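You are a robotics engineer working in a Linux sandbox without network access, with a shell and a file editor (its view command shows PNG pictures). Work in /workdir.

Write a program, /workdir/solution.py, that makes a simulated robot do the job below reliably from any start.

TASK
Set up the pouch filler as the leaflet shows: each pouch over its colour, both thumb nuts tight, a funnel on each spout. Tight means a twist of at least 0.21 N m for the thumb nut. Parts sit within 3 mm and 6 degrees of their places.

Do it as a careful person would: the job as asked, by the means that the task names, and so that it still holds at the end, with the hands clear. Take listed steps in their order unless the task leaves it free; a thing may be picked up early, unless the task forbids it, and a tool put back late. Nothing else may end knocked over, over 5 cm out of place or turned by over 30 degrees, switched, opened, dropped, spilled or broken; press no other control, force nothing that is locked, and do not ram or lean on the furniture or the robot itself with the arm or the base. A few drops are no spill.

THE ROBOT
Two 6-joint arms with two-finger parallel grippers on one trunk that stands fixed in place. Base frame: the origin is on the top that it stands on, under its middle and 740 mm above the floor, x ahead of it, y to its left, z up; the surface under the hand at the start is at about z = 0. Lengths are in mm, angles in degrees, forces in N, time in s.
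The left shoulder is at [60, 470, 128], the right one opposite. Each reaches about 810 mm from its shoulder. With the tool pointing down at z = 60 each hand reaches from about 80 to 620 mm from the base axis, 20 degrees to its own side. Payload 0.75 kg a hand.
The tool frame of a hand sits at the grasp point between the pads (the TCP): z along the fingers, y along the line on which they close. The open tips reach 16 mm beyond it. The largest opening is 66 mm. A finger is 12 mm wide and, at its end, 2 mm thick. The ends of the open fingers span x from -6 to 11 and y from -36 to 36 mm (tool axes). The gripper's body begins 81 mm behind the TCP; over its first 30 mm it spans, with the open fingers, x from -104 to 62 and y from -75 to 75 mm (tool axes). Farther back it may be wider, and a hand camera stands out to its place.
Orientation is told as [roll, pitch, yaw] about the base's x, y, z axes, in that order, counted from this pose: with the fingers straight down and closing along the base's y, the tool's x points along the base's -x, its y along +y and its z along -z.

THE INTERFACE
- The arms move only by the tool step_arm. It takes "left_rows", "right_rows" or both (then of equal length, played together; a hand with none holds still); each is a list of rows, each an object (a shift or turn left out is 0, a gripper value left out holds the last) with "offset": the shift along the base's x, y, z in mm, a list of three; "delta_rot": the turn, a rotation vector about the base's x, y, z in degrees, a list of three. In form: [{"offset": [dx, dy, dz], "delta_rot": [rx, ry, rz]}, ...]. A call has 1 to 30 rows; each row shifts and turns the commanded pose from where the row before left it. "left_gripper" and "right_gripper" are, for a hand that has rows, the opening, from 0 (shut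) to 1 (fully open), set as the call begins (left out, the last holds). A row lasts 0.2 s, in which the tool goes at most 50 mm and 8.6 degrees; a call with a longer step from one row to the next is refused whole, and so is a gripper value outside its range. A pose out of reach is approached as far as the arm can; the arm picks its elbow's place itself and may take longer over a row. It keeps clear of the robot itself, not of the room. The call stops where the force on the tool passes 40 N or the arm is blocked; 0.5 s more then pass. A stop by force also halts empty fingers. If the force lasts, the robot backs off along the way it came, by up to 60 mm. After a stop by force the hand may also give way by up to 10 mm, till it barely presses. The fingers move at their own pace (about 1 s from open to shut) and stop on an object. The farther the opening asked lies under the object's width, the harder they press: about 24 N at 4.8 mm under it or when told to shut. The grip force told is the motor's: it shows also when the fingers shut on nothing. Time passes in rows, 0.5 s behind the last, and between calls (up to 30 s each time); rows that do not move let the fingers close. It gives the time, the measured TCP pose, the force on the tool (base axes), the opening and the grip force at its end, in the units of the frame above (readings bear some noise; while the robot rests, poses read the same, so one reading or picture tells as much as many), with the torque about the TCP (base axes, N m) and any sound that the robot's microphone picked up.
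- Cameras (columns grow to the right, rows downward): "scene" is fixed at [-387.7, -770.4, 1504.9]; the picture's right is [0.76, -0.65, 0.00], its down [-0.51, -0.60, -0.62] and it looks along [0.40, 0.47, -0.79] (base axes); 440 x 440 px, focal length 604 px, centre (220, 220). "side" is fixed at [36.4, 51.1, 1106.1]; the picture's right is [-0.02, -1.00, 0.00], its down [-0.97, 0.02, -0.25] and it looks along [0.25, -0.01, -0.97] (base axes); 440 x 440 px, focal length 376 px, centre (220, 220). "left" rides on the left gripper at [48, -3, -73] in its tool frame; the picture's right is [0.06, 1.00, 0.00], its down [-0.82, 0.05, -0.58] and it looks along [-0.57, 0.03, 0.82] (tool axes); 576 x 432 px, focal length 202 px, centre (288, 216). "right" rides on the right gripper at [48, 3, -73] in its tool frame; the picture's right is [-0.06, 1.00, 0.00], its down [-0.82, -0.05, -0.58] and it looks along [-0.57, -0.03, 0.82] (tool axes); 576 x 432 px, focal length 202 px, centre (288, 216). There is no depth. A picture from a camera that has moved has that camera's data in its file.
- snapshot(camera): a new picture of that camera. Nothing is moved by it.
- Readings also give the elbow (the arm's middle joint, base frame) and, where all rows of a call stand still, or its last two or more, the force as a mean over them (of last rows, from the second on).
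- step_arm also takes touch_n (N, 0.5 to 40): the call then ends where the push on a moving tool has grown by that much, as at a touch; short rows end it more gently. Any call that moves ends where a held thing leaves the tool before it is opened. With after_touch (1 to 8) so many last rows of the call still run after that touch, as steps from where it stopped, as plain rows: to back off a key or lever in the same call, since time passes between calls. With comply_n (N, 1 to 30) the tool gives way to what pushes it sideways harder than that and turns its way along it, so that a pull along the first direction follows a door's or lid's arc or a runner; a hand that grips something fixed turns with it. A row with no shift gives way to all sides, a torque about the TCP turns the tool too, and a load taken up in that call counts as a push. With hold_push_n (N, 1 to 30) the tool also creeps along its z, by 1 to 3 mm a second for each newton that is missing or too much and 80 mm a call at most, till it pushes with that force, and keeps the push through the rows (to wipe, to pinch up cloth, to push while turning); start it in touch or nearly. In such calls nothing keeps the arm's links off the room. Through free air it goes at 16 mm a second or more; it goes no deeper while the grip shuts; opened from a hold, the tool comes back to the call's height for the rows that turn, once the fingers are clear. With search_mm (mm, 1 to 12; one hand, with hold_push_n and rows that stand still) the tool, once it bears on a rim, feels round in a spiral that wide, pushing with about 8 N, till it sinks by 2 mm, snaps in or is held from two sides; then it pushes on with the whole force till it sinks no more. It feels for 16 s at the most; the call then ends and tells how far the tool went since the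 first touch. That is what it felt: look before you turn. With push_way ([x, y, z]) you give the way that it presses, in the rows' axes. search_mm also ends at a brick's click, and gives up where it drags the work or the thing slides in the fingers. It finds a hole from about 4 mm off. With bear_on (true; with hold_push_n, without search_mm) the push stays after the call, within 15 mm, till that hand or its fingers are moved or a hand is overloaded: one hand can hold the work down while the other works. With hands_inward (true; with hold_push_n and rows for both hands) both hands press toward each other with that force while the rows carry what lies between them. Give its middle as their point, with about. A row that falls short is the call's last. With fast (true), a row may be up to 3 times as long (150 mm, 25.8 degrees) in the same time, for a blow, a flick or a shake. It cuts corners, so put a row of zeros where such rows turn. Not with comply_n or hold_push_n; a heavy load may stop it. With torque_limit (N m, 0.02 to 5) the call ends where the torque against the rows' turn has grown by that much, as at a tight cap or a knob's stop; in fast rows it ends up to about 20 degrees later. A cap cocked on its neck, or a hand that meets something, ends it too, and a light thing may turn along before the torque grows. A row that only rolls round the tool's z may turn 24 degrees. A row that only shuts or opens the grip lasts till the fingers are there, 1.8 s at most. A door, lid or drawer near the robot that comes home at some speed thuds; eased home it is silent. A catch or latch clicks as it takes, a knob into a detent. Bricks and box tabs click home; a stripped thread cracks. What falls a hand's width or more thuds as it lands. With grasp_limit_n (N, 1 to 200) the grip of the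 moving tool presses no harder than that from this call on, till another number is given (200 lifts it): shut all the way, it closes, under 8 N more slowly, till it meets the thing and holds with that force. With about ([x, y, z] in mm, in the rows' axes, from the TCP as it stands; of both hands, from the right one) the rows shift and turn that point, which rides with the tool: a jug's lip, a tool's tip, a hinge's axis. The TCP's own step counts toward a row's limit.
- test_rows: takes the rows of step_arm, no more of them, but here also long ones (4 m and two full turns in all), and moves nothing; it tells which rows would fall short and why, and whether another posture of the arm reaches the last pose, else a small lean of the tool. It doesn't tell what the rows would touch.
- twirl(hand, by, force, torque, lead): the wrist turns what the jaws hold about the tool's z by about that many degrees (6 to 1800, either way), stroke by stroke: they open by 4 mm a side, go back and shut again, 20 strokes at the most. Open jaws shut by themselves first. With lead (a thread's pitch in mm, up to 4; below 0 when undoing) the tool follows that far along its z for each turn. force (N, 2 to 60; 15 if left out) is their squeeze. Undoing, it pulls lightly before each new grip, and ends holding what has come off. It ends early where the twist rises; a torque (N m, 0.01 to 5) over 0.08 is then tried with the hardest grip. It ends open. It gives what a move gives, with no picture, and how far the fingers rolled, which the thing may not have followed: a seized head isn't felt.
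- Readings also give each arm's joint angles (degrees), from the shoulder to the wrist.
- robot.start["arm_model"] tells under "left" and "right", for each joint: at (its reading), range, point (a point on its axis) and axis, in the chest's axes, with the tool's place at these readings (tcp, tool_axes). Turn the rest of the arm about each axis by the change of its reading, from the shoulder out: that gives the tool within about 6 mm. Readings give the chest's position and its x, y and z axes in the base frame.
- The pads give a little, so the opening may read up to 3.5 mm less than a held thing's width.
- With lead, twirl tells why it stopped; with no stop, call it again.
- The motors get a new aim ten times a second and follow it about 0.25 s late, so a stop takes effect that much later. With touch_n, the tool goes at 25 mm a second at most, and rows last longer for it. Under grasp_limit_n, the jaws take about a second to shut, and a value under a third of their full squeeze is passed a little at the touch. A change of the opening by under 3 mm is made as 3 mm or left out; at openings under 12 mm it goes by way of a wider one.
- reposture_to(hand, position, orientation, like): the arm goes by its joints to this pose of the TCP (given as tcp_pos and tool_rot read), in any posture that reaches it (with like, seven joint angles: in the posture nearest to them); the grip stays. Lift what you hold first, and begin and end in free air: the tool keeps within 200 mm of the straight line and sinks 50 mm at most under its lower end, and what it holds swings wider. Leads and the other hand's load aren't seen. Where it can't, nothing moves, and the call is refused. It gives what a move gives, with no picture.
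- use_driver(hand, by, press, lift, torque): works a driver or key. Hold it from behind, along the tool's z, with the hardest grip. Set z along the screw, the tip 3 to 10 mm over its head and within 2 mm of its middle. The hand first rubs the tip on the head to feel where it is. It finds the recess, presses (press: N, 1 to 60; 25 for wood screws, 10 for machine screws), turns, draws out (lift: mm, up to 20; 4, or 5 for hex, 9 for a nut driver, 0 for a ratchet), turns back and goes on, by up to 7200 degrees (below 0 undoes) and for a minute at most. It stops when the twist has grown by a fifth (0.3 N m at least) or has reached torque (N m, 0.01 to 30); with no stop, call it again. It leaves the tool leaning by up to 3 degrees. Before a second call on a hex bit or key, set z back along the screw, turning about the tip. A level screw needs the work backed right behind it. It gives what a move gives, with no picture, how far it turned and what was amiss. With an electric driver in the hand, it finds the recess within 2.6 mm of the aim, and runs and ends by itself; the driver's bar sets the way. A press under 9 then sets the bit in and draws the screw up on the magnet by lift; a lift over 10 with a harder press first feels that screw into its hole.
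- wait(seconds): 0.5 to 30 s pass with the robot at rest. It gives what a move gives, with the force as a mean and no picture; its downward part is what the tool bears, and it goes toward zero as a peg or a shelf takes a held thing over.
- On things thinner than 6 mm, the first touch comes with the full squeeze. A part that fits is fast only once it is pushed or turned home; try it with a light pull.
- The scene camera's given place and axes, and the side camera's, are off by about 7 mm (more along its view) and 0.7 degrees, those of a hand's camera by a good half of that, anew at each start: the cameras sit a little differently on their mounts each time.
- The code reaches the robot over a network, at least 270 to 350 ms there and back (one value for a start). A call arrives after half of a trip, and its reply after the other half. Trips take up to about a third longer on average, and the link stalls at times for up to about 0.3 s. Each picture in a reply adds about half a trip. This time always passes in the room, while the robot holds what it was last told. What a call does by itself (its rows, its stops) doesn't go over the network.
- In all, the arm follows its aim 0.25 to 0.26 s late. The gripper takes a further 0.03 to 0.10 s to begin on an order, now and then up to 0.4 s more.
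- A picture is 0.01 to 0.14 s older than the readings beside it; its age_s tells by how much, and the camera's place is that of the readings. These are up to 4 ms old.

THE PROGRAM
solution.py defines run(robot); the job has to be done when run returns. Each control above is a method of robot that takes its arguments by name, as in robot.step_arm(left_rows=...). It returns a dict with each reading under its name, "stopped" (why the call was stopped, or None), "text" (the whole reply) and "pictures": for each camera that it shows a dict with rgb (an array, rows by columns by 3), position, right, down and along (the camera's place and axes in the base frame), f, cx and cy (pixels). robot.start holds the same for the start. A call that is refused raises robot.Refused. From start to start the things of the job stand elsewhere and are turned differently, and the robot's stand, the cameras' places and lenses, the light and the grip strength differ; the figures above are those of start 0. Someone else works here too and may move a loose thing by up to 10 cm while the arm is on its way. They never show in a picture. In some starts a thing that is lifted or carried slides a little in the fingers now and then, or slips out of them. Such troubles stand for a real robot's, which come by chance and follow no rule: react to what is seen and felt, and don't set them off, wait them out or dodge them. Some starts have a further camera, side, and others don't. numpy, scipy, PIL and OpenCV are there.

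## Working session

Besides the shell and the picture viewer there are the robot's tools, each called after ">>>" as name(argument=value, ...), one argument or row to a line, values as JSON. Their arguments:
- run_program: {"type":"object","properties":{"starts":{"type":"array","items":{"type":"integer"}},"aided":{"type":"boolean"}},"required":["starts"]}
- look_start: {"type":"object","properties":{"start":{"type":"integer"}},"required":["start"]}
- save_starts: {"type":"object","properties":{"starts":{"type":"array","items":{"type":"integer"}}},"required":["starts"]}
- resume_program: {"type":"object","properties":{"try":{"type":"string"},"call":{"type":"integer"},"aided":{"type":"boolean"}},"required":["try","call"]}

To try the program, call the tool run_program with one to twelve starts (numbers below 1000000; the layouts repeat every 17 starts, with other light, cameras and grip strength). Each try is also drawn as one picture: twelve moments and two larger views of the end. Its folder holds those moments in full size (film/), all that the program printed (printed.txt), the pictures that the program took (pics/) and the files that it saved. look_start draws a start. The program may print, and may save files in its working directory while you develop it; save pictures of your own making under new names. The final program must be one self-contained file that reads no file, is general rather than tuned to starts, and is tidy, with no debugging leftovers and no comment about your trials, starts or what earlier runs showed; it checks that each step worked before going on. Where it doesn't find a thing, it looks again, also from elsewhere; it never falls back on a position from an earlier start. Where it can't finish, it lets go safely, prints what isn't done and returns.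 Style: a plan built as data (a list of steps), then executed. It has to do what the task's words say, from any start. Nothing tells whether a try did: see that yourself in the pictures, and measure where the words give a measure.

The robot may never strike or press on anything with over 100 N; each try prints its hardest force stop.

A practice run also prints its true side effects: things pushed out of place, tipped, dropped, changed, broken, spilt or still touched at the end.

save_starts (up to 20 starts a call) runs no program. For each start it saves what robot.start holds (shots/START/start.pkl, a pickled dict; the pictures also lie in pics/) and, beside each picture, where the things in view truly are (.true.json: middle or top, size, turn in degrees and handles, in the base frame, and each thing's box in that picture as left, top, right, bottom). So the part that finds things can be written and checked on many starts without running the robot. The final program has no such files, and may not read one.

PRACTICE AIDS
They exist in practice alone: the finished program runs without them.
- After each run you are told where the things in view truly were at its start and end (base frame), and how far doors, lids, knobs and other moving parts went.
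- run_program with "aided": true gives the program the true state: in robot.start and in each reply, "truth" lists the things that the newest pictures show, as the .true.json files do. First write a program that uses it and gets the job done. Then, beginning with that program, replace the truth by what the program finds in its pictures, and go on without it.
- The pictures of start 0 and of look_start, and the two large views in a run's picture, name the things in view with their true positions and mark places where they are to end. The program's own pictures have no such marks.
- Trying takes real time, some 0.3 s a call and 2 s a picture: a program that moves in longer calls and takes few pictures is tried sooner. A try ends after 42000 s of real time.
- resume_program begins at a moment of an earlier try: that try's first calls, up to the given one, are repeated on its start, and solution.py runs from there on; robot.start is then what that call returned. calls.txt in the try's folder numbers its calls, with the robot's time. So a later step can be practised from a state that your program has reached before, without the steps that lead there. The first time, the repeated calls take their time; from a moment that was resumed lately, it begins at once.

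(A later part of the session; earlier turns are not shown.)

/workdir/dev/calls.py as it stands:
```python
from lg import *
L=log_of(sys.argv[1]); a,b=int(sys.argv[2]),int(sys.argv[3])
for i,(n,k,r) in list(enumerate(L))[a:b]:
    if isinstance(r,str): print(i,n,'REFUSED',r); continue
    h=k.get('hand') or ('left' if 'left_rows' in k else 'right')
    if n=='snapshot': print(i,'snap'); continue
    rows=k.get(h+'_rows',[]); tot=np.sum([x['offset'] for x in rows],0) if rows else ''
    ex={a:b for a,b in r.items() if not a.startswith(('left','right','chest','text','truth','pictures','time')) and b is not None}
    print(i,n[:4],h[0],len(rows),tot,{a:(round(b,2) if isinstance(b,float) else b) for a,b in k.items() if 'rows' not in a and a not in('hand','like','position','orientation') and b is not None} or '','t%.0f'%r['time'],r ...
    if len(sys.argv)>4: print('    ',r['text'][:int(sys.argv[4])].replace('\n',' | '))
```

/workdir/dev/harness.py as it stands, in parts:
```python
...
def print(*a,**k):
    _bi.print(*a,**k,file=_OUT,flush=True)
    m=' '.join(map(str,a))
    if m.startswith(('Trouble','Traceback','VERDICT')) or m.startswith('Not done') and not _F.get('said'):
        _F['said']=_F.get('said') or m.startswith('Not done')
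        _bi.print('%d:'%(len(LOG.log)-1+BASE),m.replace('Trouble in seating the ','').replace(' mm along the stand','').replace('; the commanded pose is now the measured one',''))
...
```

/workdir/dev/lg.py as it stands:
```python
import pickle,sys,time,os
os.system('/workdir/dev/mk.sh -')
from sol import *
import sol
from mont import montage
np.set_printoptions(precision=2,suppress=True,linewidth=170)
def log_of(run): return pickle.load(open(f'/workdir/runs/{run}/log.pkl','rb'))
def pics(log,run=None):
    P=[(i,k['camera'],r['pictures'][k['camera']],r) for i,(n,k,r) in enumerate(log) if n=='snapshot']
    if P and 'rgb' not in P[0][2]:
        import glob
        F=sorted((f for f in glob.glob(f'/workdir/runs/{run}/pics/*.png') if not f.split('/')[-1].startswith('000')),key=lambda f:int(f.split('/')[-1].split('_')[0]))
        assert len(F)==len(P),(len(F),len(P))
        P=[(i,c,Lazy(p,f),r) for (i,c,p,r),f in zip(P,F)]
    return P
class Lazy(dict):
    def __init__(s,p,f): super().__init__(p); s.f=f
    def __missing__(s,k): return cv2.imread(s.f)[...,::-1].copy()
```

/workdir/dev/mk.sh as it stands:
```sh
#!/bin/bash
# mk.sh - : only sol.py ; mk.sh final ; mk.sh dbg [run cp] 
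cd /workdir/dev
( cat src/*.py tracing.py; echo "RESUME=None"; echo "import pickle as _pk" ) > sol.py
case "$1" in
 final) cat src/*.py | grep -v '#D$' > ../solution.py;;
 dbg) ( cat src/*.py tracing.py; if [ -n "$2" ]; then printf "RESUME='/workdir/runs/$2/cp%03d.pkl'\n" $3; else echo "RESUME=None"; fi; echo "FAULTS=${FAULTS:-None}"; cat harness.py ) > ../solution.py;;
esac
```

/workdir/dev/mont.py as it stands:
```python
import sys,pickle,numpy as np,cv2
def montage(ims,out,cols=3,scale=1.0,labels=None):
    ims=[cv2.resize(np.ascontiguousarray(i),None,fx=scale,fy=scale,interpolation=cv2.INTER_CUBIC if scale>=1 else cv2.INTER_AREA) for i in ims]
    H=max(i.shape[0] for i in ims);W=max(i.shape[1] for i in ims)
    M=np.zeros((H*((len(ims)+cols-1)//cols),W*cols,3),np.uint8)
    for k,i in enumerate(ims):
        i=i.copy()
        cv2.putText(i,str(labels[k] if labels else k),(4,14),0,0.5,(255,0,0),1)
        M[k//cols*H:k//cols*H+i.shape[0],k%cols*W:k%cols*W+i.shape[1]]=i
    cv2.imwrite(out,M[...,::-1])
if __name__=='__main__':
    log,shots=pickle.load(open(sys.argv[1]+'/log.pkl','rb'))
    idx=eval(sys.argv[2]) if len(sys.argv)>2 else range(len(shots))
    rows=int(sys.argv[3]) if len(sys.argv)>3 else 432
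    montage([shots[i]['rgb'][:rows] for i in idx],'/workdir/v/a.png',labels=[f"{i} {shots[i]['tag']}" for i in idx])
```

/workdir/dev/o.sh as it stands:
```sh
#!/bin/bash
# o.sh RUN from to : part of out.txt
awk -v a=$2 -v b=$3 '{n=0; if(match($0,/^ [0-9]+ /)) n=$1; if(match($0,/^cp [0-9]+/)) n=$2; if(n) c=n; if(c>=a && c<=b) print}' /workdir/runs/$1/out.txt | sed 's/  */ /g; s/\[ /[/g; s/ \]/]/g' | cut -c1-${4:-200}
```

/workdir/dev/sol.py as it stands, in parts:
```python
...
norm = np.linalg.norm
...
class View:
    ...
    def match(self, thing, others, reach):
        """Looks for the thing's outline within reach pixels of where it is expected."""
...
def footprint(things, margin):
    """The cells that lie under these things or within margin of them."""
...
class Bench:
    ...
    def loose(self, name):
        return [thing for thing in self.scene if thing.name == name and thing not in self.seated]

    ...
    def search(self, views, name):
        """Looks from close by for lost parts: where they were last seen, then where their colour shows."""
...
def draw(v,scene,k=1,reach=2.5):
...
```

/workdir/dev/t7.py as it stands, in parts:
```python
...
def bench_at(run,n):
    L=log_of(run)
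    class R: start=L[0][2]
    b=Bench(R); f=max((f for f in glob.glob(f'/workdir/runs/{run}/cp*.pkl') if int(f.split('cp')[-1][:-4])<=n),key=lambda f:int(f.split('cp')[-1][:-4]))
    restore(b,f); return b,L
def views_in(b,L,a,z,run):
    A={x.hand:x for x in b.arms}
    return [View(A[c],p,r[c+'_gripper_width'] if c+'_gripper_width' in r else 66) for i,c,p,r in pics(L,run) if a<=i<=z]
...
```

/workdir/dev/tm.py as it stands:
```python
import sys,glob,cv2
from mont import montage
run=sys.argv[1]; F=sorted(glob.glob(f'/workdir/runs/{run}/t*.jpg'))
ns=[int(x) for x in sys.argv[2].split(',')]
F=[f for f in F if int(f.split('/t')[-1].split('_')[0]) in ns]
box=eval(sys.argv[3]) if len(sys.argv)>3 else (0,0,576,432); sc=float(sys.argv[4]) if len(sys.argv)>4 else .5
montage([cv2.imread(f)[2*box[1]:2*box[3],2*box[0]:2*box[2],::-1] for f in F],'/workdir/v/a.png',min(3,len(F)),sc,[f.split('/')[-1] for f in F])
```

```bash
cd /workdir/dev; grep -n "^cp" ../runs/024_start75/out.txt | cut -c1-120 | head -34; ./o.sh 024_start75 280 420 | head -60
```

```text
3:cp 53 RELAY nut left 3.1 [474.  74.] [149. 142.] lean 0>0 tilt 0>0
12:cp 87 STEP rack left 1.1 [303. 331.] [356.  -1.] lean 0>0 tilt 0>0
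25:cp 130 STEP kale right 0.7 [ 467. -240.] [359.  81.] lean 30>30 tilt 0>0
36:cp 168 cp 168 STEP kale right 0.3 [ 316. -309.] [360.  27.] lean 20>20 tilt 0>0
47:cp 208 cp 208 STEP carrot right 0.1 [ 145. -245.] [361. -28.] lean 10>10 tilt 0>0
58:cp 245 STEP carrot right 0.2 [ 340. -380.] [361. -85.] lean 10>10 tilt 0>0
69:cp 284 cp 284 STEP bridge right 0.4 [202.  27.] [360.   0.] lean 10>10 tilt 0>0
82:cp 323 STEP bridge left 0.8 [360.   4.] [360.  -3.] lean 17>10 tilt 7>0
96:cp 368 STEP bridge left 0.8 [360.   3.] [360.  -3.] lean 17>10 tilt 7>0
110:cp 409 STEP bridge right 0.5 [360.   0.] [360.  -1.] lean 12>15 tilt 3>0
122:cp 453 STEP bridge left 0.7 [360.   3.] [360.  -3.] lean 14>10 tilt 4>0
136:cp 496 STEP bridge left 0.5 [356.   0.] [360.  -3.] lean 14>10 tilt 5>0
150:cp 533 STEP bridge right 0.5 [355.   2.] [360.  -1.] lean 11>15 tilt 5>0
163:cp 576 STEP bridge left 0.8 [358.   8.] [360.  -3.] lean 22>10 tilt 12>0
177:cp 619 STEP bridge left 0.4 [361.  -0.] [360.  -3.] lean 14>10 tilt 4>0
191:cp 656 STEP bridge right 0.6 [354.   2.] [360.  -1.] lean 12>15 tilt 6>0
204:cp 694 STEP bridge left 0.6 [359.   3.] [360.  -3.] lean 22>10 tilt 12>0
218:cp 733 STEP bridge right 0.5 [356.   2.] [360.  -1.] lean 11>15 tilt 5>0
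230:cp 777 STEP bridge left 0.7 [360.   2.] [360.  -3.] lean 15>10 tilt 5>0
244:cp 819 STEP bridge right 0.8 [367.  -1.] [360.  -1.] lean 17>15 tilt 4>0
256:cp 860 STEP bridge left 0.6 [359.   3.] [360.  -3.] lean 21>10 tilt 11>0
270:cp 908 STEP bridge left 0.5 [358.  -0.] [360.  -3.] lean 15>10 tilt 5>0
284:cp 947 STEP bridge left 0.5 [357.  -0.] [360.  -3.] lean 15>10 tilt 5>0
298:cp 984 STEP bridge left 0.5 [358.  -0.] [360.  -3.] lean 14>10 tilt 5>0
312:cp 1025 STEP bridge left 0.5 [358.  -0.] [360.  -3.] lean 14>10 tilt 5>0
327:cp 1064 STEP bridge left 0.8 [369.   7.] [360.  -2.] lean 15>15 tilt 2>0
341:cp 1108 Not done: seating the bridge at +0 mm along the stand
 283 measure stand s0.94/47 e[0. 0. -1.4] y0.5 t0.0/0 carrot s0.75/30 e[-0.3 0.6 -1.8] y0.7 t0.0/0 slip [0.7 0.6 -0.3 -0.1 0. 0.]
 result [1.9 1.1 -0.2 0. 0. 2.1]
cp 284 cp 284 STEP bridge right 0.4 [202. 27.] [360. 0.] lean 10>10 tilt 0>0
 289 approach bridge s0.97/102 e[-2.1 -1.9 0.] y0.0 t0.0/0 slip [0.5 0.2 -1.4 -0.2 0. -0.1]
 292 approach bridge s0.97/102 e[-1.6 -2.3 -0.] y0.1 t0.0/0 slip [1.5 -0.2 -1.6 -0.2 0.1 -0.1]
 294 approach bridge s0.72/101 e[-25.1 -68.9 -0.1] y0.8 t0.0/0 slip [1.5 -0.2 -1.7 -0.2 0.1 -0.1]
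 gripped 43.9 [0.3 -0.9 -1.1] 26.5
 follow bridge 0.29>0.80 [15. 0.1 -1.4 0.7 5.4 -0.4]
 301 pick bridge s0.86/89 e[-21.1 -55.3 5.6] y0.7 t5.7/5 slip [0.4 -0.4 -1. -0.3 0.1 -0.1]
 307 seat stand s0.93/22 e[0. 0. -1.4] y0.5 t0.0/0 bridge s0.82/89 e[0.4 -58. 2.] y0.4 t0.2/0 slip [1.4 -0.1 1.3 -0.2 0.1 -0.]
 follow bridge 0.80>0.80 kept
 310 seat stand s0.96/21 e[0. 0. -1.4] y0.5 t0.0/0 bridge s0.80/89 e[0.1 -57.7 0.4] y0.9 t0.2/0 slip [0.5 1. 0.1 -0.2 -0.1 0.1]
 over [0.2 -0.9 27.] z22 [0.1 0.5 26.8] press [0.2 1.5 6.7] search [-1.7 5. -3.9] end [-1.7 5. -3.9 0.9 -1. 0.4]
 322 measure stand s0.88/50 e[0. 0. -1.4] y0.5 t0.0/0 bridge s0.95/88 e[-1.4 -57.3 6.8] y0.4 t7.0/7 slip [-0.2 0.9 -0.3 -0.1 -0.3 0.]
 result [-0.4 4.1 1.1 -7. -0.2 -0.2]
cp 323 STEP bridge left 0.8 [360. 4.] [360. -3.] lean 17>10 tilt 7>0
 328 approach bridge s0.71/99 e[-1. -57. 6.9] y0.4 t7.0/7 slip [1.1 -1. -0.4 -0.1 0.2 0.]
 331 approach bridge s0.72/100 e[-0.9 -57. 6.6] y0.5 t7.4/7 slip [1.1 -0.7 -0.4 -0.2 0.2 0.1]
 334 approach bridge s0.72/99 e[-1.2 -56.7 7.1] y0.3 t7.3/7 slip [0.9 -0.6 0. -0. 0. -0.]
 gripped 43.5 [1.3 1.5 -0.] 26.1
 follow bridge 0.65>0.67 kept
 344 pick bridge s0.65/91 e[-1.4 -54.7 6.6] y0.3 t7.6/7 slip [0. 0. 0. 0. 0. 0.]
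 follow bridge 0.68>0.67 kept
 350 seat stand s0.00/0 e[0. 0. -1.4] y0.5 t0.0/0 bridge s0.68/91 e[-0.9 -55.7 -0.5] y0.7 t0.1/1 slip [0.3 0.1 0. 0. -0. 0.]
 follow bridge 0.69>0.69 kept
 353 seat carrot s0.56/2 e[0.7 0.6 -1.8] y0.7 t0.0/0 bridge s0.69/91 e[-0.9 -56.3 0.6] y0.5 t0.2/1 slip [0.5 -0.6 0.5 0.1 -0. 0.]
 over [0.7 -0.5 26.5] z4 [0. 0. 8.1] press [-0.3 0.7 4.5] search [1. 3.9 -7.5] end [1. 3.9 -7.5 -1.9 -0.9 0.3]
 367 measure stand s0.71/46 e[0. 0. -1.4] y0.5 t0.0/0 bridge s0.72/105 e[-0.6 -56.8 6.6] y0.8 t7.3/7 slip [1. -0.9 -0.4 -0.1 0.2 0.1]
 result [0.5 3.5 1. -7.3 -0.7 0.2]
cp 368 STEP bridge left 0.8 [360. 3.] [360. -3.] lean 17>10 tilt 7>0
 371 approach bridge s0.70/99 e[-0.3 -56.1 6.8] y0.7 t7.4/7 slip [1.4 -0.6 -0.6 -0.1 0.3 0.]
 374 approach bridge s0.71/99 e[-0.6 -56.1 6.8] y0.8 t7.1/7 slip [0.9 -0.7 -0.3 -0.1 0.2 0.1]
 377 approach bridge s0.72/99 e[-0.5 -56.3 6.6] y0.8 t7.4/7 slip [1.1 -0.7 -0.6 -0.1 0.2 0.1]
 gripped 43.5 [0.8 0.8 -2.1] 26.6
 follow bridge 0.69>0.68 kept
 384 pick bridge s0.69/90 e[-1. -55.4 6.5] y0.9 t7.4/7 slip [0. 0. 0. 0. 0. 0.]
 follow bridge 0.66>0.65 kept
 389 seat stand s0.00/0 e[0. 0. -1.4] y0.5 t0.0/0 bridge s0.66/90 e[-1.1 -56.6 -0.2] y0.6 t0.1/1 slip [0.2 0.1 -0. 0. -0. 0.]
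 follow bridge 0.69>0.68 kept
 392 seat kale s0.26/4 e[-1.5 1.5 -1.2] y-0.3 t0.0/0 bridge s0.69/90 e[-1. -56. -1.] y0.6 t0.7/1 slip [0.2 0.5 0. -0. -0. 0.]
 over [-0.2 0.4 25.9] z4 [-0.1 -0.2 7.9] press [-0.6 0.4 4.4] search [0.4 -0.5 -2.3] end [0.4 -0.5 -2.3 0.2 -1. -0.2]
 408 measure stand s0.88/50 e[0. 0. -1.4] y0.5 t0.0/0 bridge s0.70/103 e[-1. -56.8 1.7] y0.5 t3.2/3 slip [0.6 -0.6 -0.8 -0.2 0.1 0.1]
 result [0.1 -0.1 7. -2.9 -1.3 -0.1]
cp 409 STEP bridge right 0.5 [360. 0.] [360. -1.] lean 12>15 tilt 3>0
 414 approach bridge s0.92/95 e[-0.6 -56.3 1.8] y0.5 t2.8/3 slip [0.4 1.4 -0.7 -0.2 0. 0.2]
 417 approach bridge s0.92/95 e[-0.8 -56.2 1.9] y0.4 t3.3/3 slip [-0.1 1.6 -0.3 -0.2 -0.1 0.]
 420 approach bridge s0.93/93 e[-1.3 -56.1 1.5] y0.3 t3.0/3 slip [-0.2 1.5 -1. -0.2 -0.3 -0.]
 gripped 43.5 [1.2 0.4 -1.1] 26.8
 follow bridge 0.54>0.81 [1.5 0.1 -0.9 0.8 1.9 0.6]
```

```bash
cd /workdir/dev; python tm.py 024_start75 292,294,301,307,322,328 "(60,0,520,432)" 0.52
```

```text
(no output)
```

View /workdir/v/a.png

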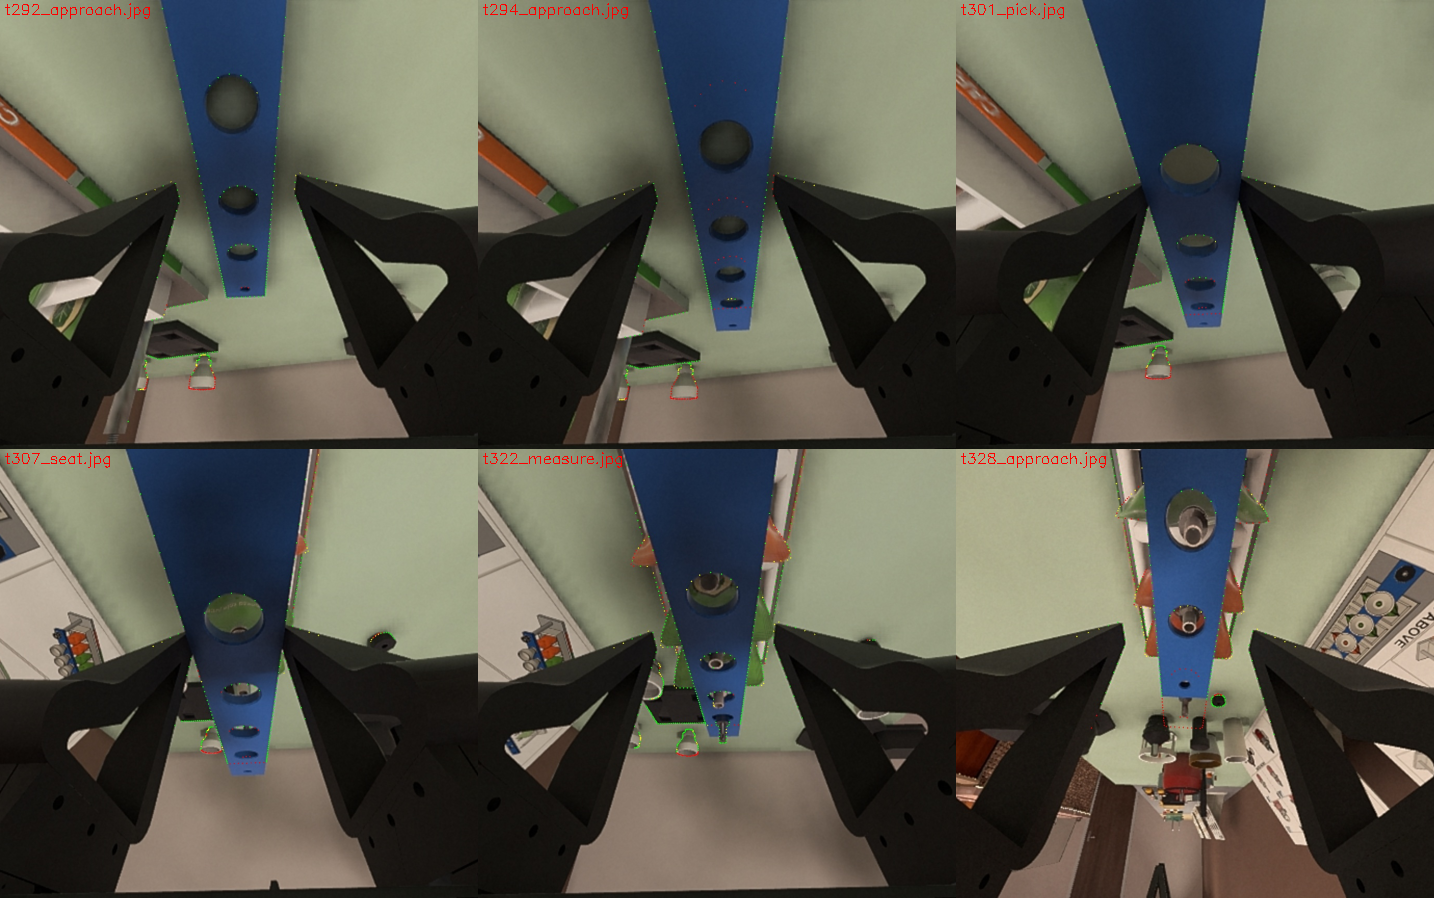

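```bash
cd /workdir/dev; grep -n "^cp\|^scene\|^Trou" ../runs/024_start70/out.txt | cut -c1-220 | head -24; python - <<'E'
from lg import *
L=log_of('024_start70'); last={}
for i,(n,k,r) in enumerate(L[:830]):
    if isinstance(r,dict):
        s=sorted((tuple(t['centre']),t['tilt']) for t in r.get('truth') or [] if 'nut' in t['name'] and t['centre'][0]<300)
        if s and s!=last: print(i,s); last=s
E
python calls.py 024_start70 366 380 | cut -c1-220;  python calls.py 024_start70 534 548 | cut -c1-220
```

```text
1:scene bri[251 -27] sta[365 -11] rac[281 309] hol[458 288] kal[ 228 -334] kal[117 -87] car[ 447 -237] car[ 405 -328] nut[481 -25] nut[103  14] fun[418 421] fun[374 194]T71 fun[489 150] fun[164 192] gauge [-4.3 -4.3]
3:cp 53 RELAY bridge right 3.0 [251. -25.] [  90. -212.] lean 10>10 tilt 0>0
11:cp 88 RELAY nut right 2.3 [481. -25.] [216. -20.] lean 15>15 tilt 0>0
20:cp 122 RELAY nut left 3.2 [105.  16.] [154.  42.] lean 30>30 tilt 0>0
30:cp 157 STEP rack left 1.2 [279. 308.] [366. -11.] lean 10>10 tilt 0>0
44:cp 198 STEP kale left 0.3 [117. -87.] [363.  75.] lean 20>20 tilt 0>0
55:cp 239 STEP kale right 0.3 [ 228. -333.] [364.  17.] lean 20>20 tilt 0>0
66:cp 280 STEP carrot right 0.1 [ 447. -235.] [366. -38.] lean 10>10 tilt 0>0
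77:cp 316 STEP carrot right 0.1 [ 404. -327.] [367. -95.] lean 10>10 tilt 0>0
88:cp 356 STEP bridge right 0.4 [  89. -212.] [365. -10.] lean 10>10 tilt 0>0
94:Trouble in seating the bridge at +0 mm along the stand: stopped in row 14 (right hand): the held thing left the tool; the commanded pose is now the measured one
96:scene sta[365 -11] hol[458 288] nut[218 -17] fun[418 422] fun[375 194]T71 fun[489 150] fun[164 191] bri[175 -10] gauge [-4.4 -4.4]
97:cp 487 RELAY bridge left 2.8 [176.  26.] [ 122. -112.] lean 20>20 tilt 0>0
106:cp 524 STEP bridge right 0.4 [ 121. -148.] [365. -10.] lean 10>10 tilt 0>0
112:Trouble in seating the bridge at +0 mm along the stand: stopped in row 5 (right hand): the held thing left the tool; the commanded pose is now the measured one
113:scene sta[365 -11] hol[458 288] nut[218 -17] fun[418 421] fun[375 194]T70 fun[489 150] fun[165 191] bri[ 131 -130] gauge [-4.2 -4.3]
114:cp 659 STEP bridge right 0.4 [ 131. -128.] [365. -10.] lean 10>10 tilt 0>0
125:cp 696 STEP nut left 2.2 [218. -17.] [362. 139.] lean 0>0 tilt 0>0
137:cp 740 TIGHTEN left
145:cp 812 Trouble in seating the nut at -150 mm along the stand: no loose nut was found
146:scene sta[364 -11] hol[458 288] fun[418 421] fun[375 194]T70 fun[489 150] fun[164 191] gauge [-4.6 -4.4]
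147:cp 899 Trouble in seating the nut at -150 mm along the stand: no loose nut was found
148:scene sta[365 -12] hol[458 288] fun[418 421] fun[375 194]T70 fun[489 150] fun[164 191] gauge [-4.2 -4.6]
149:cp 988 Trouble in seating the nut at -150 mm along the stand: no loose nut was found
0 [((108.0, 16.0, 10.0), 0)]
109 [((108.0, 16.0, 10.0), 0), ((232.0, -5.0, 51.0), 4)]
110 [((108.0, 16.0, 10.0), 0), ((222.0, -14.0, 46.0), 1)]
112 [((108.0, 16.0, 10.0), 0), ((224.0, -17.0, 30.0), 2)]
113 [((108.0, 16.0, 10.0), 0), ((224.0, -18.0, 16.0), 1)]
114 [((108.0, 16.0, 10.0), 0), ((223.0, -15.0, 12.0), 1)]
115 [((108.0, 16.0, 10.0), 0), ((223.0, -14.0, 10.0), 2)]
117 [((108.0, 16.0, 10.0), 0), ((223.0, -14.0, 10.0), 0)]
138 [((109.0, 14.0, 10.0), 0), ((223.0, -14.0, 10.0), 0)]
140 [((109.0, 16.0, 22.0), 1), ((223.0, -14.0, 10.0), 0)]
141 [((109.0, 15.0, 64.0), 0), ((223.0, -14.0, 10.0), 0)]
142 [((109.0, 14.0, 64.0), 0), ((223.0, -14.0, 10.0), 0)]
143 [((120.0, 32.0, 65.0), 3), ((223.0, -14.0, 10.0), 0)]
144 [((186.0, 111.0, 46.0), 12), ((223.0, -14.0, 10.0), 0)]
145 [((156.0, 46.0, 44.0), 5), ((223.0, -14.0, 10.0), 0)]
147 [((159.0, 46.0, 31.0), 2), ((223.0, -14.0, 10.0), 0)]
148 [((159.0, 45.0, 21.0), 1), ((223.0, -14.0, 10.0), 0)]
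149 [((160.0, 45.0, 12.0), 2), ((223.0, -14.0, 10.0), 0)]
150 [((160.0, 45.0, 10.0), 2), ((223.0, -14.0, 10.0), 0)]
152 [((160.0, 45.0, 10.0), 0), ((223.0, -14.0, 10.0), 0)]
373 [((-338.0, 296.0, -658.0), 123), ((223.0, -14.0, 10.0), 0)]
374 [((-85.0, 441.0, -727.0), 44), ((223.0, -14.0, 10.0), 0)]
375 [((-85.0, 442.0, -727.0), 45), ((223.0, -14.0, 10.0), 0)]
713 [((-85.0, 442.0, -727.0), 45), ((224.0, -17.0, 10.0), 0)]
715 [((-85.0, 442.0, -727.0), 45), ((223.0, -15.0, 22.0), 0)]
716 [((-85.0, 442.0, -727.0), 45), ((225.0, -18.0, 65.0), 1)]
718 [((-85.0, 442.0, -727.0), 45), ((274.0, 84.0, 165.0), 6)]
719 [((-85.0, 442.0, -727.0), 45)]
366 step r 5 [  3.35  -2.47 -15.33]  t659 [82.4, -207.7, 26.6] [-0.1, -0.4, 1.1] w 57.9 0.1 
367 step r 2 [-0.26  1.48 -4.67]  t660 [82.5, -205.5, 21.8] [-0.5, 1.2, 0.5] w 57.9 0.0 
368 step r 3 [0. 0. 0.] {'grasp_limit_n': 200, 'right_gripper': 0.0} t662 [83.1, -206.6, 20.3] [-0.3, -0.1, 2.5] w 43.5 32.9 
369 step r 3 [0. 0. 0.] {'right_gripper': 0.0} t664 [83.1, -206.6, 20.3] [-0.1, 1.0, 2.0] w 43.5 32.8 
370 step r 6 [-0.86  3.28 22.01]  t666 [83.1, -208.7, 34.6] [0.0, 0.4, -4.2] w 43.5 33.3 
371 step r 8 [-1.38  0.45 40.82]  t668 [80.6, -207.0, 75.1] [-0.4, -0.1, -3.9] w 43.5 33.0 
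372 snap
373 step r 14 [ 87.81 204.48 123.35]  t673 [167.8, 1.6, 199.5] [0.4, 1.5, 0.2] w 0.0 22.2 {'stopped': 'stopped in row 14 (right hand): the held thing left the tool; the commanded pose is now the measured one', 'heard': '
374 repo r 0   t674 [167.8, 1.6, 199.5] [0.0, -0.1, 0.0] w 0.0 23.3 {'heard': 'thud'}
375 step r 2 [0. 0. 0.]  t675 [167.8, 1.6, 199.5] [0.0, -0.2, -0.8] w 0.0 23.1 
376 step r 3 [0. 0. 0.] {'right_gripper': 0.23} t677 [167.8, 1.7, 199.6] [0.1, -0.2, 0.0] w 15.0 0.1 
377 step r 2 [-0.1   0.12  8.25]  t678 [167.9, 1.5, 205.1] [0.3, -0.8, -2.1] w 15.0 0.2 
378 step r 6 [-2.11 -1.23 21.58]  t680 [166.5, 1.4, 221.4] [-1.2, 0.2, -1.5] w 15.0 0.1 
379 step r 6 [ 3.79  0.86 23.03]  t682 [167.7, 1.5, 254.9] [-0.9, -3.0, -1.5] w 15.0 0.1 
534 step r 2 [ 0.09  0.04 -9.16]  t1046 [119.6, -141.8, 32.2] [-0.8, 0.0, 2.5] w 57.8 0.0 
535 step r 2 [-1.74  0.86 -6.7 ]  t1048 [119.3, -141.0, 24.5] [-0.5, 0.6, 1.8] w 57.8 0.0 
536 step r 3 [0. 0. 0.] {'grasp_limit_n': 200, 'right_gripper': 0.0} t1050 [119.1, -141.3, 23.9] [0.6, -1.5, 1.7] w 43.5 33.1 
537 step r 3 [0. 0. 0.] {'right_gripper': 0.0} t1051 [119.1, -141.2, 23.9] [0.3, -2.6, 4.2] w 43.5 32.7 
538 step r 6 [ 0.03  3.25 23.74]  t1053 [117.0, -143.7, 37.1] [0.8, 0.9, -3.6] w 43.5 32.4 
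539 step r 8 [ 1.45  0.58 42.24]  t1055 [118.4, -141.7, 78.8] [0.1, 0.0, -4.7] w 43.5 33.1 
540 snap
541 step r 7 [25.02 59.35 43.15]  t1058 [139.2, -92.4, 117.6] [-0.8, -1.8, -0.5] w 0.0 10.1 {'stopped': 'stopped in row 5 (right hand): the held thing left the tool; the commanded pose is now the measured one', 'stopped 
542 repo r 0   t1059 [139.4, -92.2, 117.7] [-0.3, 0.6, -0.3] w 0.0 24.0 
543 step r 2 [0.2 0.2 0.1]  t1060 [139.4, -92.2, 117.8] [-0.3, -0.4, -0.4] w 0.0 23.4 
544 step r 3 [0. 0. 0.] {'right_gripper': 0.23} t1062 [139.5, -92.1, 118.0] [0.9, 0.3, 0.3] w 15.0 0.0 
545 step r 5 [ 0.03  0.14 13.09]  t1064 [139.3, -92.4, 124.7] [0.4, 0.7, -1.5] w 15.0 0.0 
546 step r 5 [-0.67 -0.26 15.35]  t1065 [139.3, -92.3, 139.2] [-0.1, 0.0, -1.8] w 15.0 0.0 
547 step r 7 [-0.31 -1.45 33.85]  t1068 [139.5, -91.5, 173.2] [0.1, 0.8, -1.3] w 15.0 0.0 
```

View /workdir/runs/024_start70/film.png

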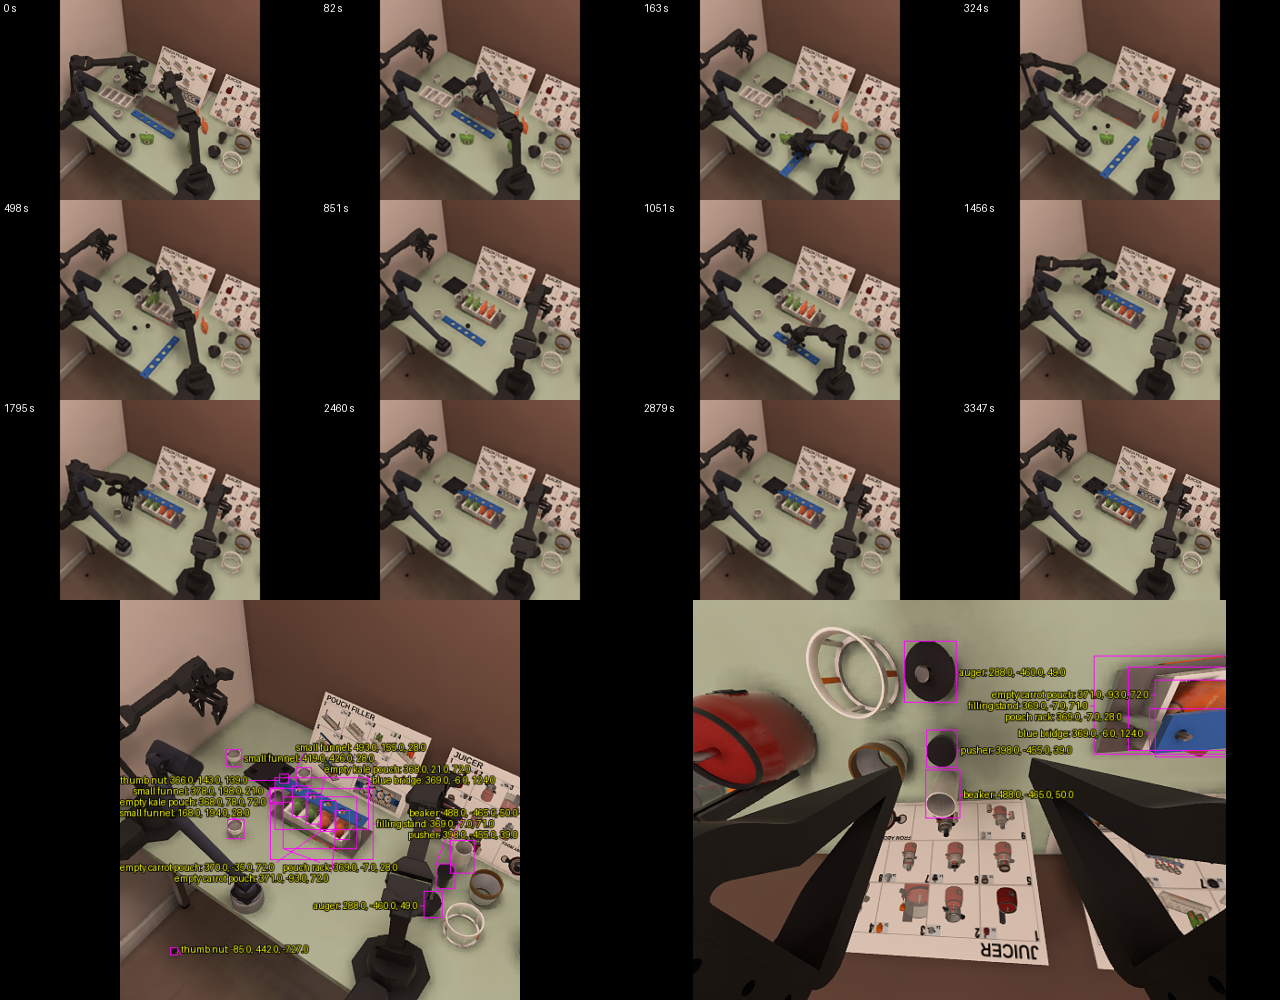

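```bash
cd /workdir/dev; cat > t26.py <<'E'
from lg import *
import glob,re,collections
C=collections.Counter(); Dn=collections.Counter(); rows=collections.Counter()
for d in sorted(glob.glob('/workdir/runs/02[0134]*')):
    run=d.split('/')[-1]; txt=open(d+'/out.txt').read(); L=log_of(run); name=None; out=[]; slides=[]
    for l in txt.split('\n'):
        m=re.search(r'(STEP|RELAY) (\w+)',l)
        if m: name=m.group(2)
        if 'gripped' in l: C[name]+=1
        m=re.match(r' *(\d+) ',l)
        if m: n=int(m.group(1))
        if 'left the tool' in l or 'has left the fingers' in l:
            Dn[name]+=1
            k=next(i for i in range(n,len(L)) if isinstance(L[i][2],dict) and 'left the tool' in (L[i][2].get('stopped') or '')) if 'tool' in l else n
            g=max(i for i in range(k) if 'grasp_limit_n' in L[i][1])
            h='left' if 'left_rows' in L[g][1] else 'right'
            out.append('%s@%d %.0fs z%.0f'%(name,k,L[k][2]['time']-L[g][2]['time'],L[k][2][h+'_tcp_pos'][2]))
        m=re.match(r' +follow (bridge|nut|funnel|rack) ([\d.]+)>([\d.]+) \[(.*)\]',l)
        if m and norm(np.array(m.group(4).split(),float)[:3])>2.5: slides.append(m.group(1)[:3])
    print(run,out,' '.join(slides))
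print(C,Dn)
E
python t26.py
```

```text
020_start34 ['rack@191 10s z246', 'rack@276 16s z99', 'bridge@606 13s z205'] nut
020_start35 [] 
020_start36 ['bridge@71 6s z84', 'bridge@170 17s z225'] fun fun fun fun
020_start37 [] 
020_start38 ['funnel@815 9s z207'] bri bri
020_start39 ['carrot@327 8s z227'] nut
020_start40 [] rac
020_start41 [] 
020_start42 [] fun
021_start43 [] 
021_start44 [] 
021_start45 [] nut nut
021_start46 ['nut@72 10s z95'] 
021_start47 ['nut@556 30s z176'] 
021_start48 [] bri nut
021_start49 [] nut
021_start50 ['rack@362 15s z98'] 
021_start51 [] 
021_start53 [] nut fun fun
021_start54 [] rac
023_start52 ['rack@137 5s z83', 'funnel@1298 9s z127'] 
023_start55 ['bridge@76 36s z171'] bri
023_start56 ['rack@136 13s z150'] 
023_start57 ['kale@486 6s z60'] 
023_start58 [] nut bri nut nut
023_start59 ['carrot@541 17s z167'] bri nut fun
023_start60 [] nut
023_start61 ['funnel@1242 9s z180'] 
023_start62 [] 
023_start63 ['funnel@679 12s z142'] fun
023_start64 ['carrot@722 16s z210'] fun
024_start68 [] 
024_start69 [] 
024_start70 ['bridge@373 11s z200', 'bridge@541 8s z118'] nut
024_start71 [] fun
024_start72 ['bridge@384 5s z69'] 
024_start73 ['carrot@233 15s z215', 'bridge@725 17s z178'] 
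024_start74 [] bri fun
024_start75 [] bri bri bri
024_start76 ['carrot@276 13s z194'] 
024_start77 [] fun
024_start79 ['funnel@631 9s z156'] nut
024_start94 ['bridge@386 5s z65'] 
Counter({'funnel': 153, 'nut': 140, 'kale': 120, 'carrot': 113, 'bridge': 90, 'rack': 57}) Counter({'bridge': 9, 'rack': 5, 'funnel': 5, 'carrot': 5, 'nut': 2, 'kale': 1})
```

```bash
cd /workdir/dev; grep -n "^cp\|^scene\|^Trou" ../runs/024_start76/out.txt | cut -c1-220 | sed -n 1,20p; python calls.py 024_start76 272 279 | cut -c1-160; cat > t21.py <<'E'
from t7 import *
run='024_start76'
import glob
n=[int(f.split('cp')[-1][:-4]) for f in glob.glob(f'/workdir/runs/{run}/cp*.pkl')]; n=min(x for x in n if x>277); print(n)
b,L=bench_at(run,n); t=b.loose('carrot')[0]; print(t.pose.round(2))
V=views_in(b,L,n-22,n,run)
ims=[draw(v,b.scene) for v in V[:5]]
M=np.dstack([np.clip(b.room.clutter*3+60,0,255)]*3).astype(np.uint8); M[b.room.clutter<0]=(255,0,0); M[footprint([x for x in b.scene],0)]=(0,0,255); M[footprint([t],0)]=(255,160,0)
ims.append(cv2.resize(M[::-1,::-1][:,150:],None,fx=2,fy=2,interpolation=0)[:432])
montage(ims,'/workdir/v/a.png',3,.8)
E
python t21.py
```

```text
1:scene bri[193 -10] sta[306  11] rac[244 440] hol[405 288] kal[ 305 -263] kal[ 381 -370] car[ 424 -205] car[ 274 -355] nut[426 143] nut[122 -74] fun[316 256] fun[553 331] fun[550 247] fun[401 490] gauge [ 3.8 -5.5]
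3:cp 53 RELAY bridge left 3.1 [193. -12.] [120. 137.] lean 5>5 tilt 0>0
11:cp 86 STEP rack left 1.7 [250. 440.] [312.  10.] lean 10>10 tilt 0>0
22:cp 126 STEP kale right 0.7 [ 305. -266.] [306.  93.] lean 30>30 tilt 0>0
33:cp 168 STEP kale right 0.5 [ 381. -370.] [306.  38.] lean 20>20 tilt 0>0
47:cp 220 cp 220 STEP carrot right 0.1 [ 426. -204.] [306. -16.] lean 10>10 tilt 0>0
58:cp 258 cp 258 STEP carrot right 0.1 [ 275. -356.] [306. -73.] lean 10>10 tilt 0>0
64:Trouble in seating the carrot at -86 mm along the stand: stopped in row 13 (right hand): the held thing left the tool; the commanded pose is now the measured one
65:scene bri[122 141] sta[306  10] hol[404 288] nut[427 143] nut[122 -75] fun[317 256] fun[553 331] fun[551 247] fun[401 489] car[ 251 -386]T98 gauge [ 3.7 -5.6]
66:cp 349 NUDGE carrot right 6.9 [ 249. -303.] [ 249. -357.] lean 40>40 tilt 99>99
70:scene bri[122 141] sta[306  11] hol[405 288] nut[426 143] nut[122 -74] fun[317 255] fun[553 331] fun[550 247] fun[401 489] car[ 286 -417]T98 gauge [ 3.5 -5.3]
72:cp 430 NUDGE carrot right 7.6 [ 248. -347.] [ 275. -394.] lean 40>40 tilt 99>99
76:scene bri[122 141] sta[306  11] hol[405 288] nut[426 143] nut[122 -74] fun[317 255] fun[553 331] fun[550 247] fun[401 489] car[ 318 -459]T98 gauge [ 3.6 -5.4]
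78:cp 512 Trouble in seating the carrot at -86 mm along the stand: no way to take the carrot was found
79:scene bri[122 141] sta[306  10] hol[405 288] nut[426 143] nut[122 -74] fun[317 256] fun[553 331] fun[550 247] fun[401 489] car[ 318 -459]T98 gauge [ 3.5 -5.6]
80:cp 567 Trouble in seating the carrot at -86 mm along the stand: no way to take the carrot was found
81:scene bri[121 141] sta[306  10] hol[404 289] nut[426 143] nut[122 -74] fun[317 256] fun[552 331] fun[550 247] fun[401 489] car[ 318 -459]T98 gauge [ 3.8 -5.6]
82:cp 622 Trouble in seating the carrot at -86 mm along the stand: no way to take the carrot was found
83:scene bri[122 141] sta[306  11] hol[405 288] nut[427 143] nut[122 -74] fun[317 256] fun[552 331] fun[550 247] fun[401 490] car[ 318 -458]T98 gauge [ 3.6 -5.4]
84:cp 677 Trouble in seating the carrot at -86 mm along the stand: no way to take the carrot was found
272 step r 6 [-0.09  1.16 22.06]  t517 [270.1, -348.6, 134.0] [0.4, -0.2, -1.0] w 12.5 8.4 
273 step r 7 [-0.24 -0.57 38.92]  t519 [270.2, -349.0, 172.5] [-0.4, 0.3, -2.3] w 11.8 8.1 
274 snap
275 step r 5 [ 1.42 30.12  2.88]  t522 [271.0, -320.1, 179.1] [-1.2, -1.6, -0.3] w 11.5 8.3 
276 step r 26 [ 95.74 166.27  29.47]  t525 [327.0, -246.6, 194.0] [-0.7, -1.9, -0.9] w 0.0 22.2 {'stopped': 'stopped in row 13 (right hand): the held thing left
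277 repo r 0   t526 [326.9, -245.4, 193.7] [1.0, 0.1, 0.2] w 0.0 22.7 
278 step r 2 [-0.1   1.2  -0.29]  t528 [326.9, -245.3, 193.8] [0.2, 1.6, -0.8] w 0.0 22.8 
349
[[   0.84    0.08    0.54  219.57]
 [   0.54   -0.13   -0.83 -336.62]
 [   0.      0.99   -0.15   25.  ]
 [   0.      0.      0.      1.  ]]
```

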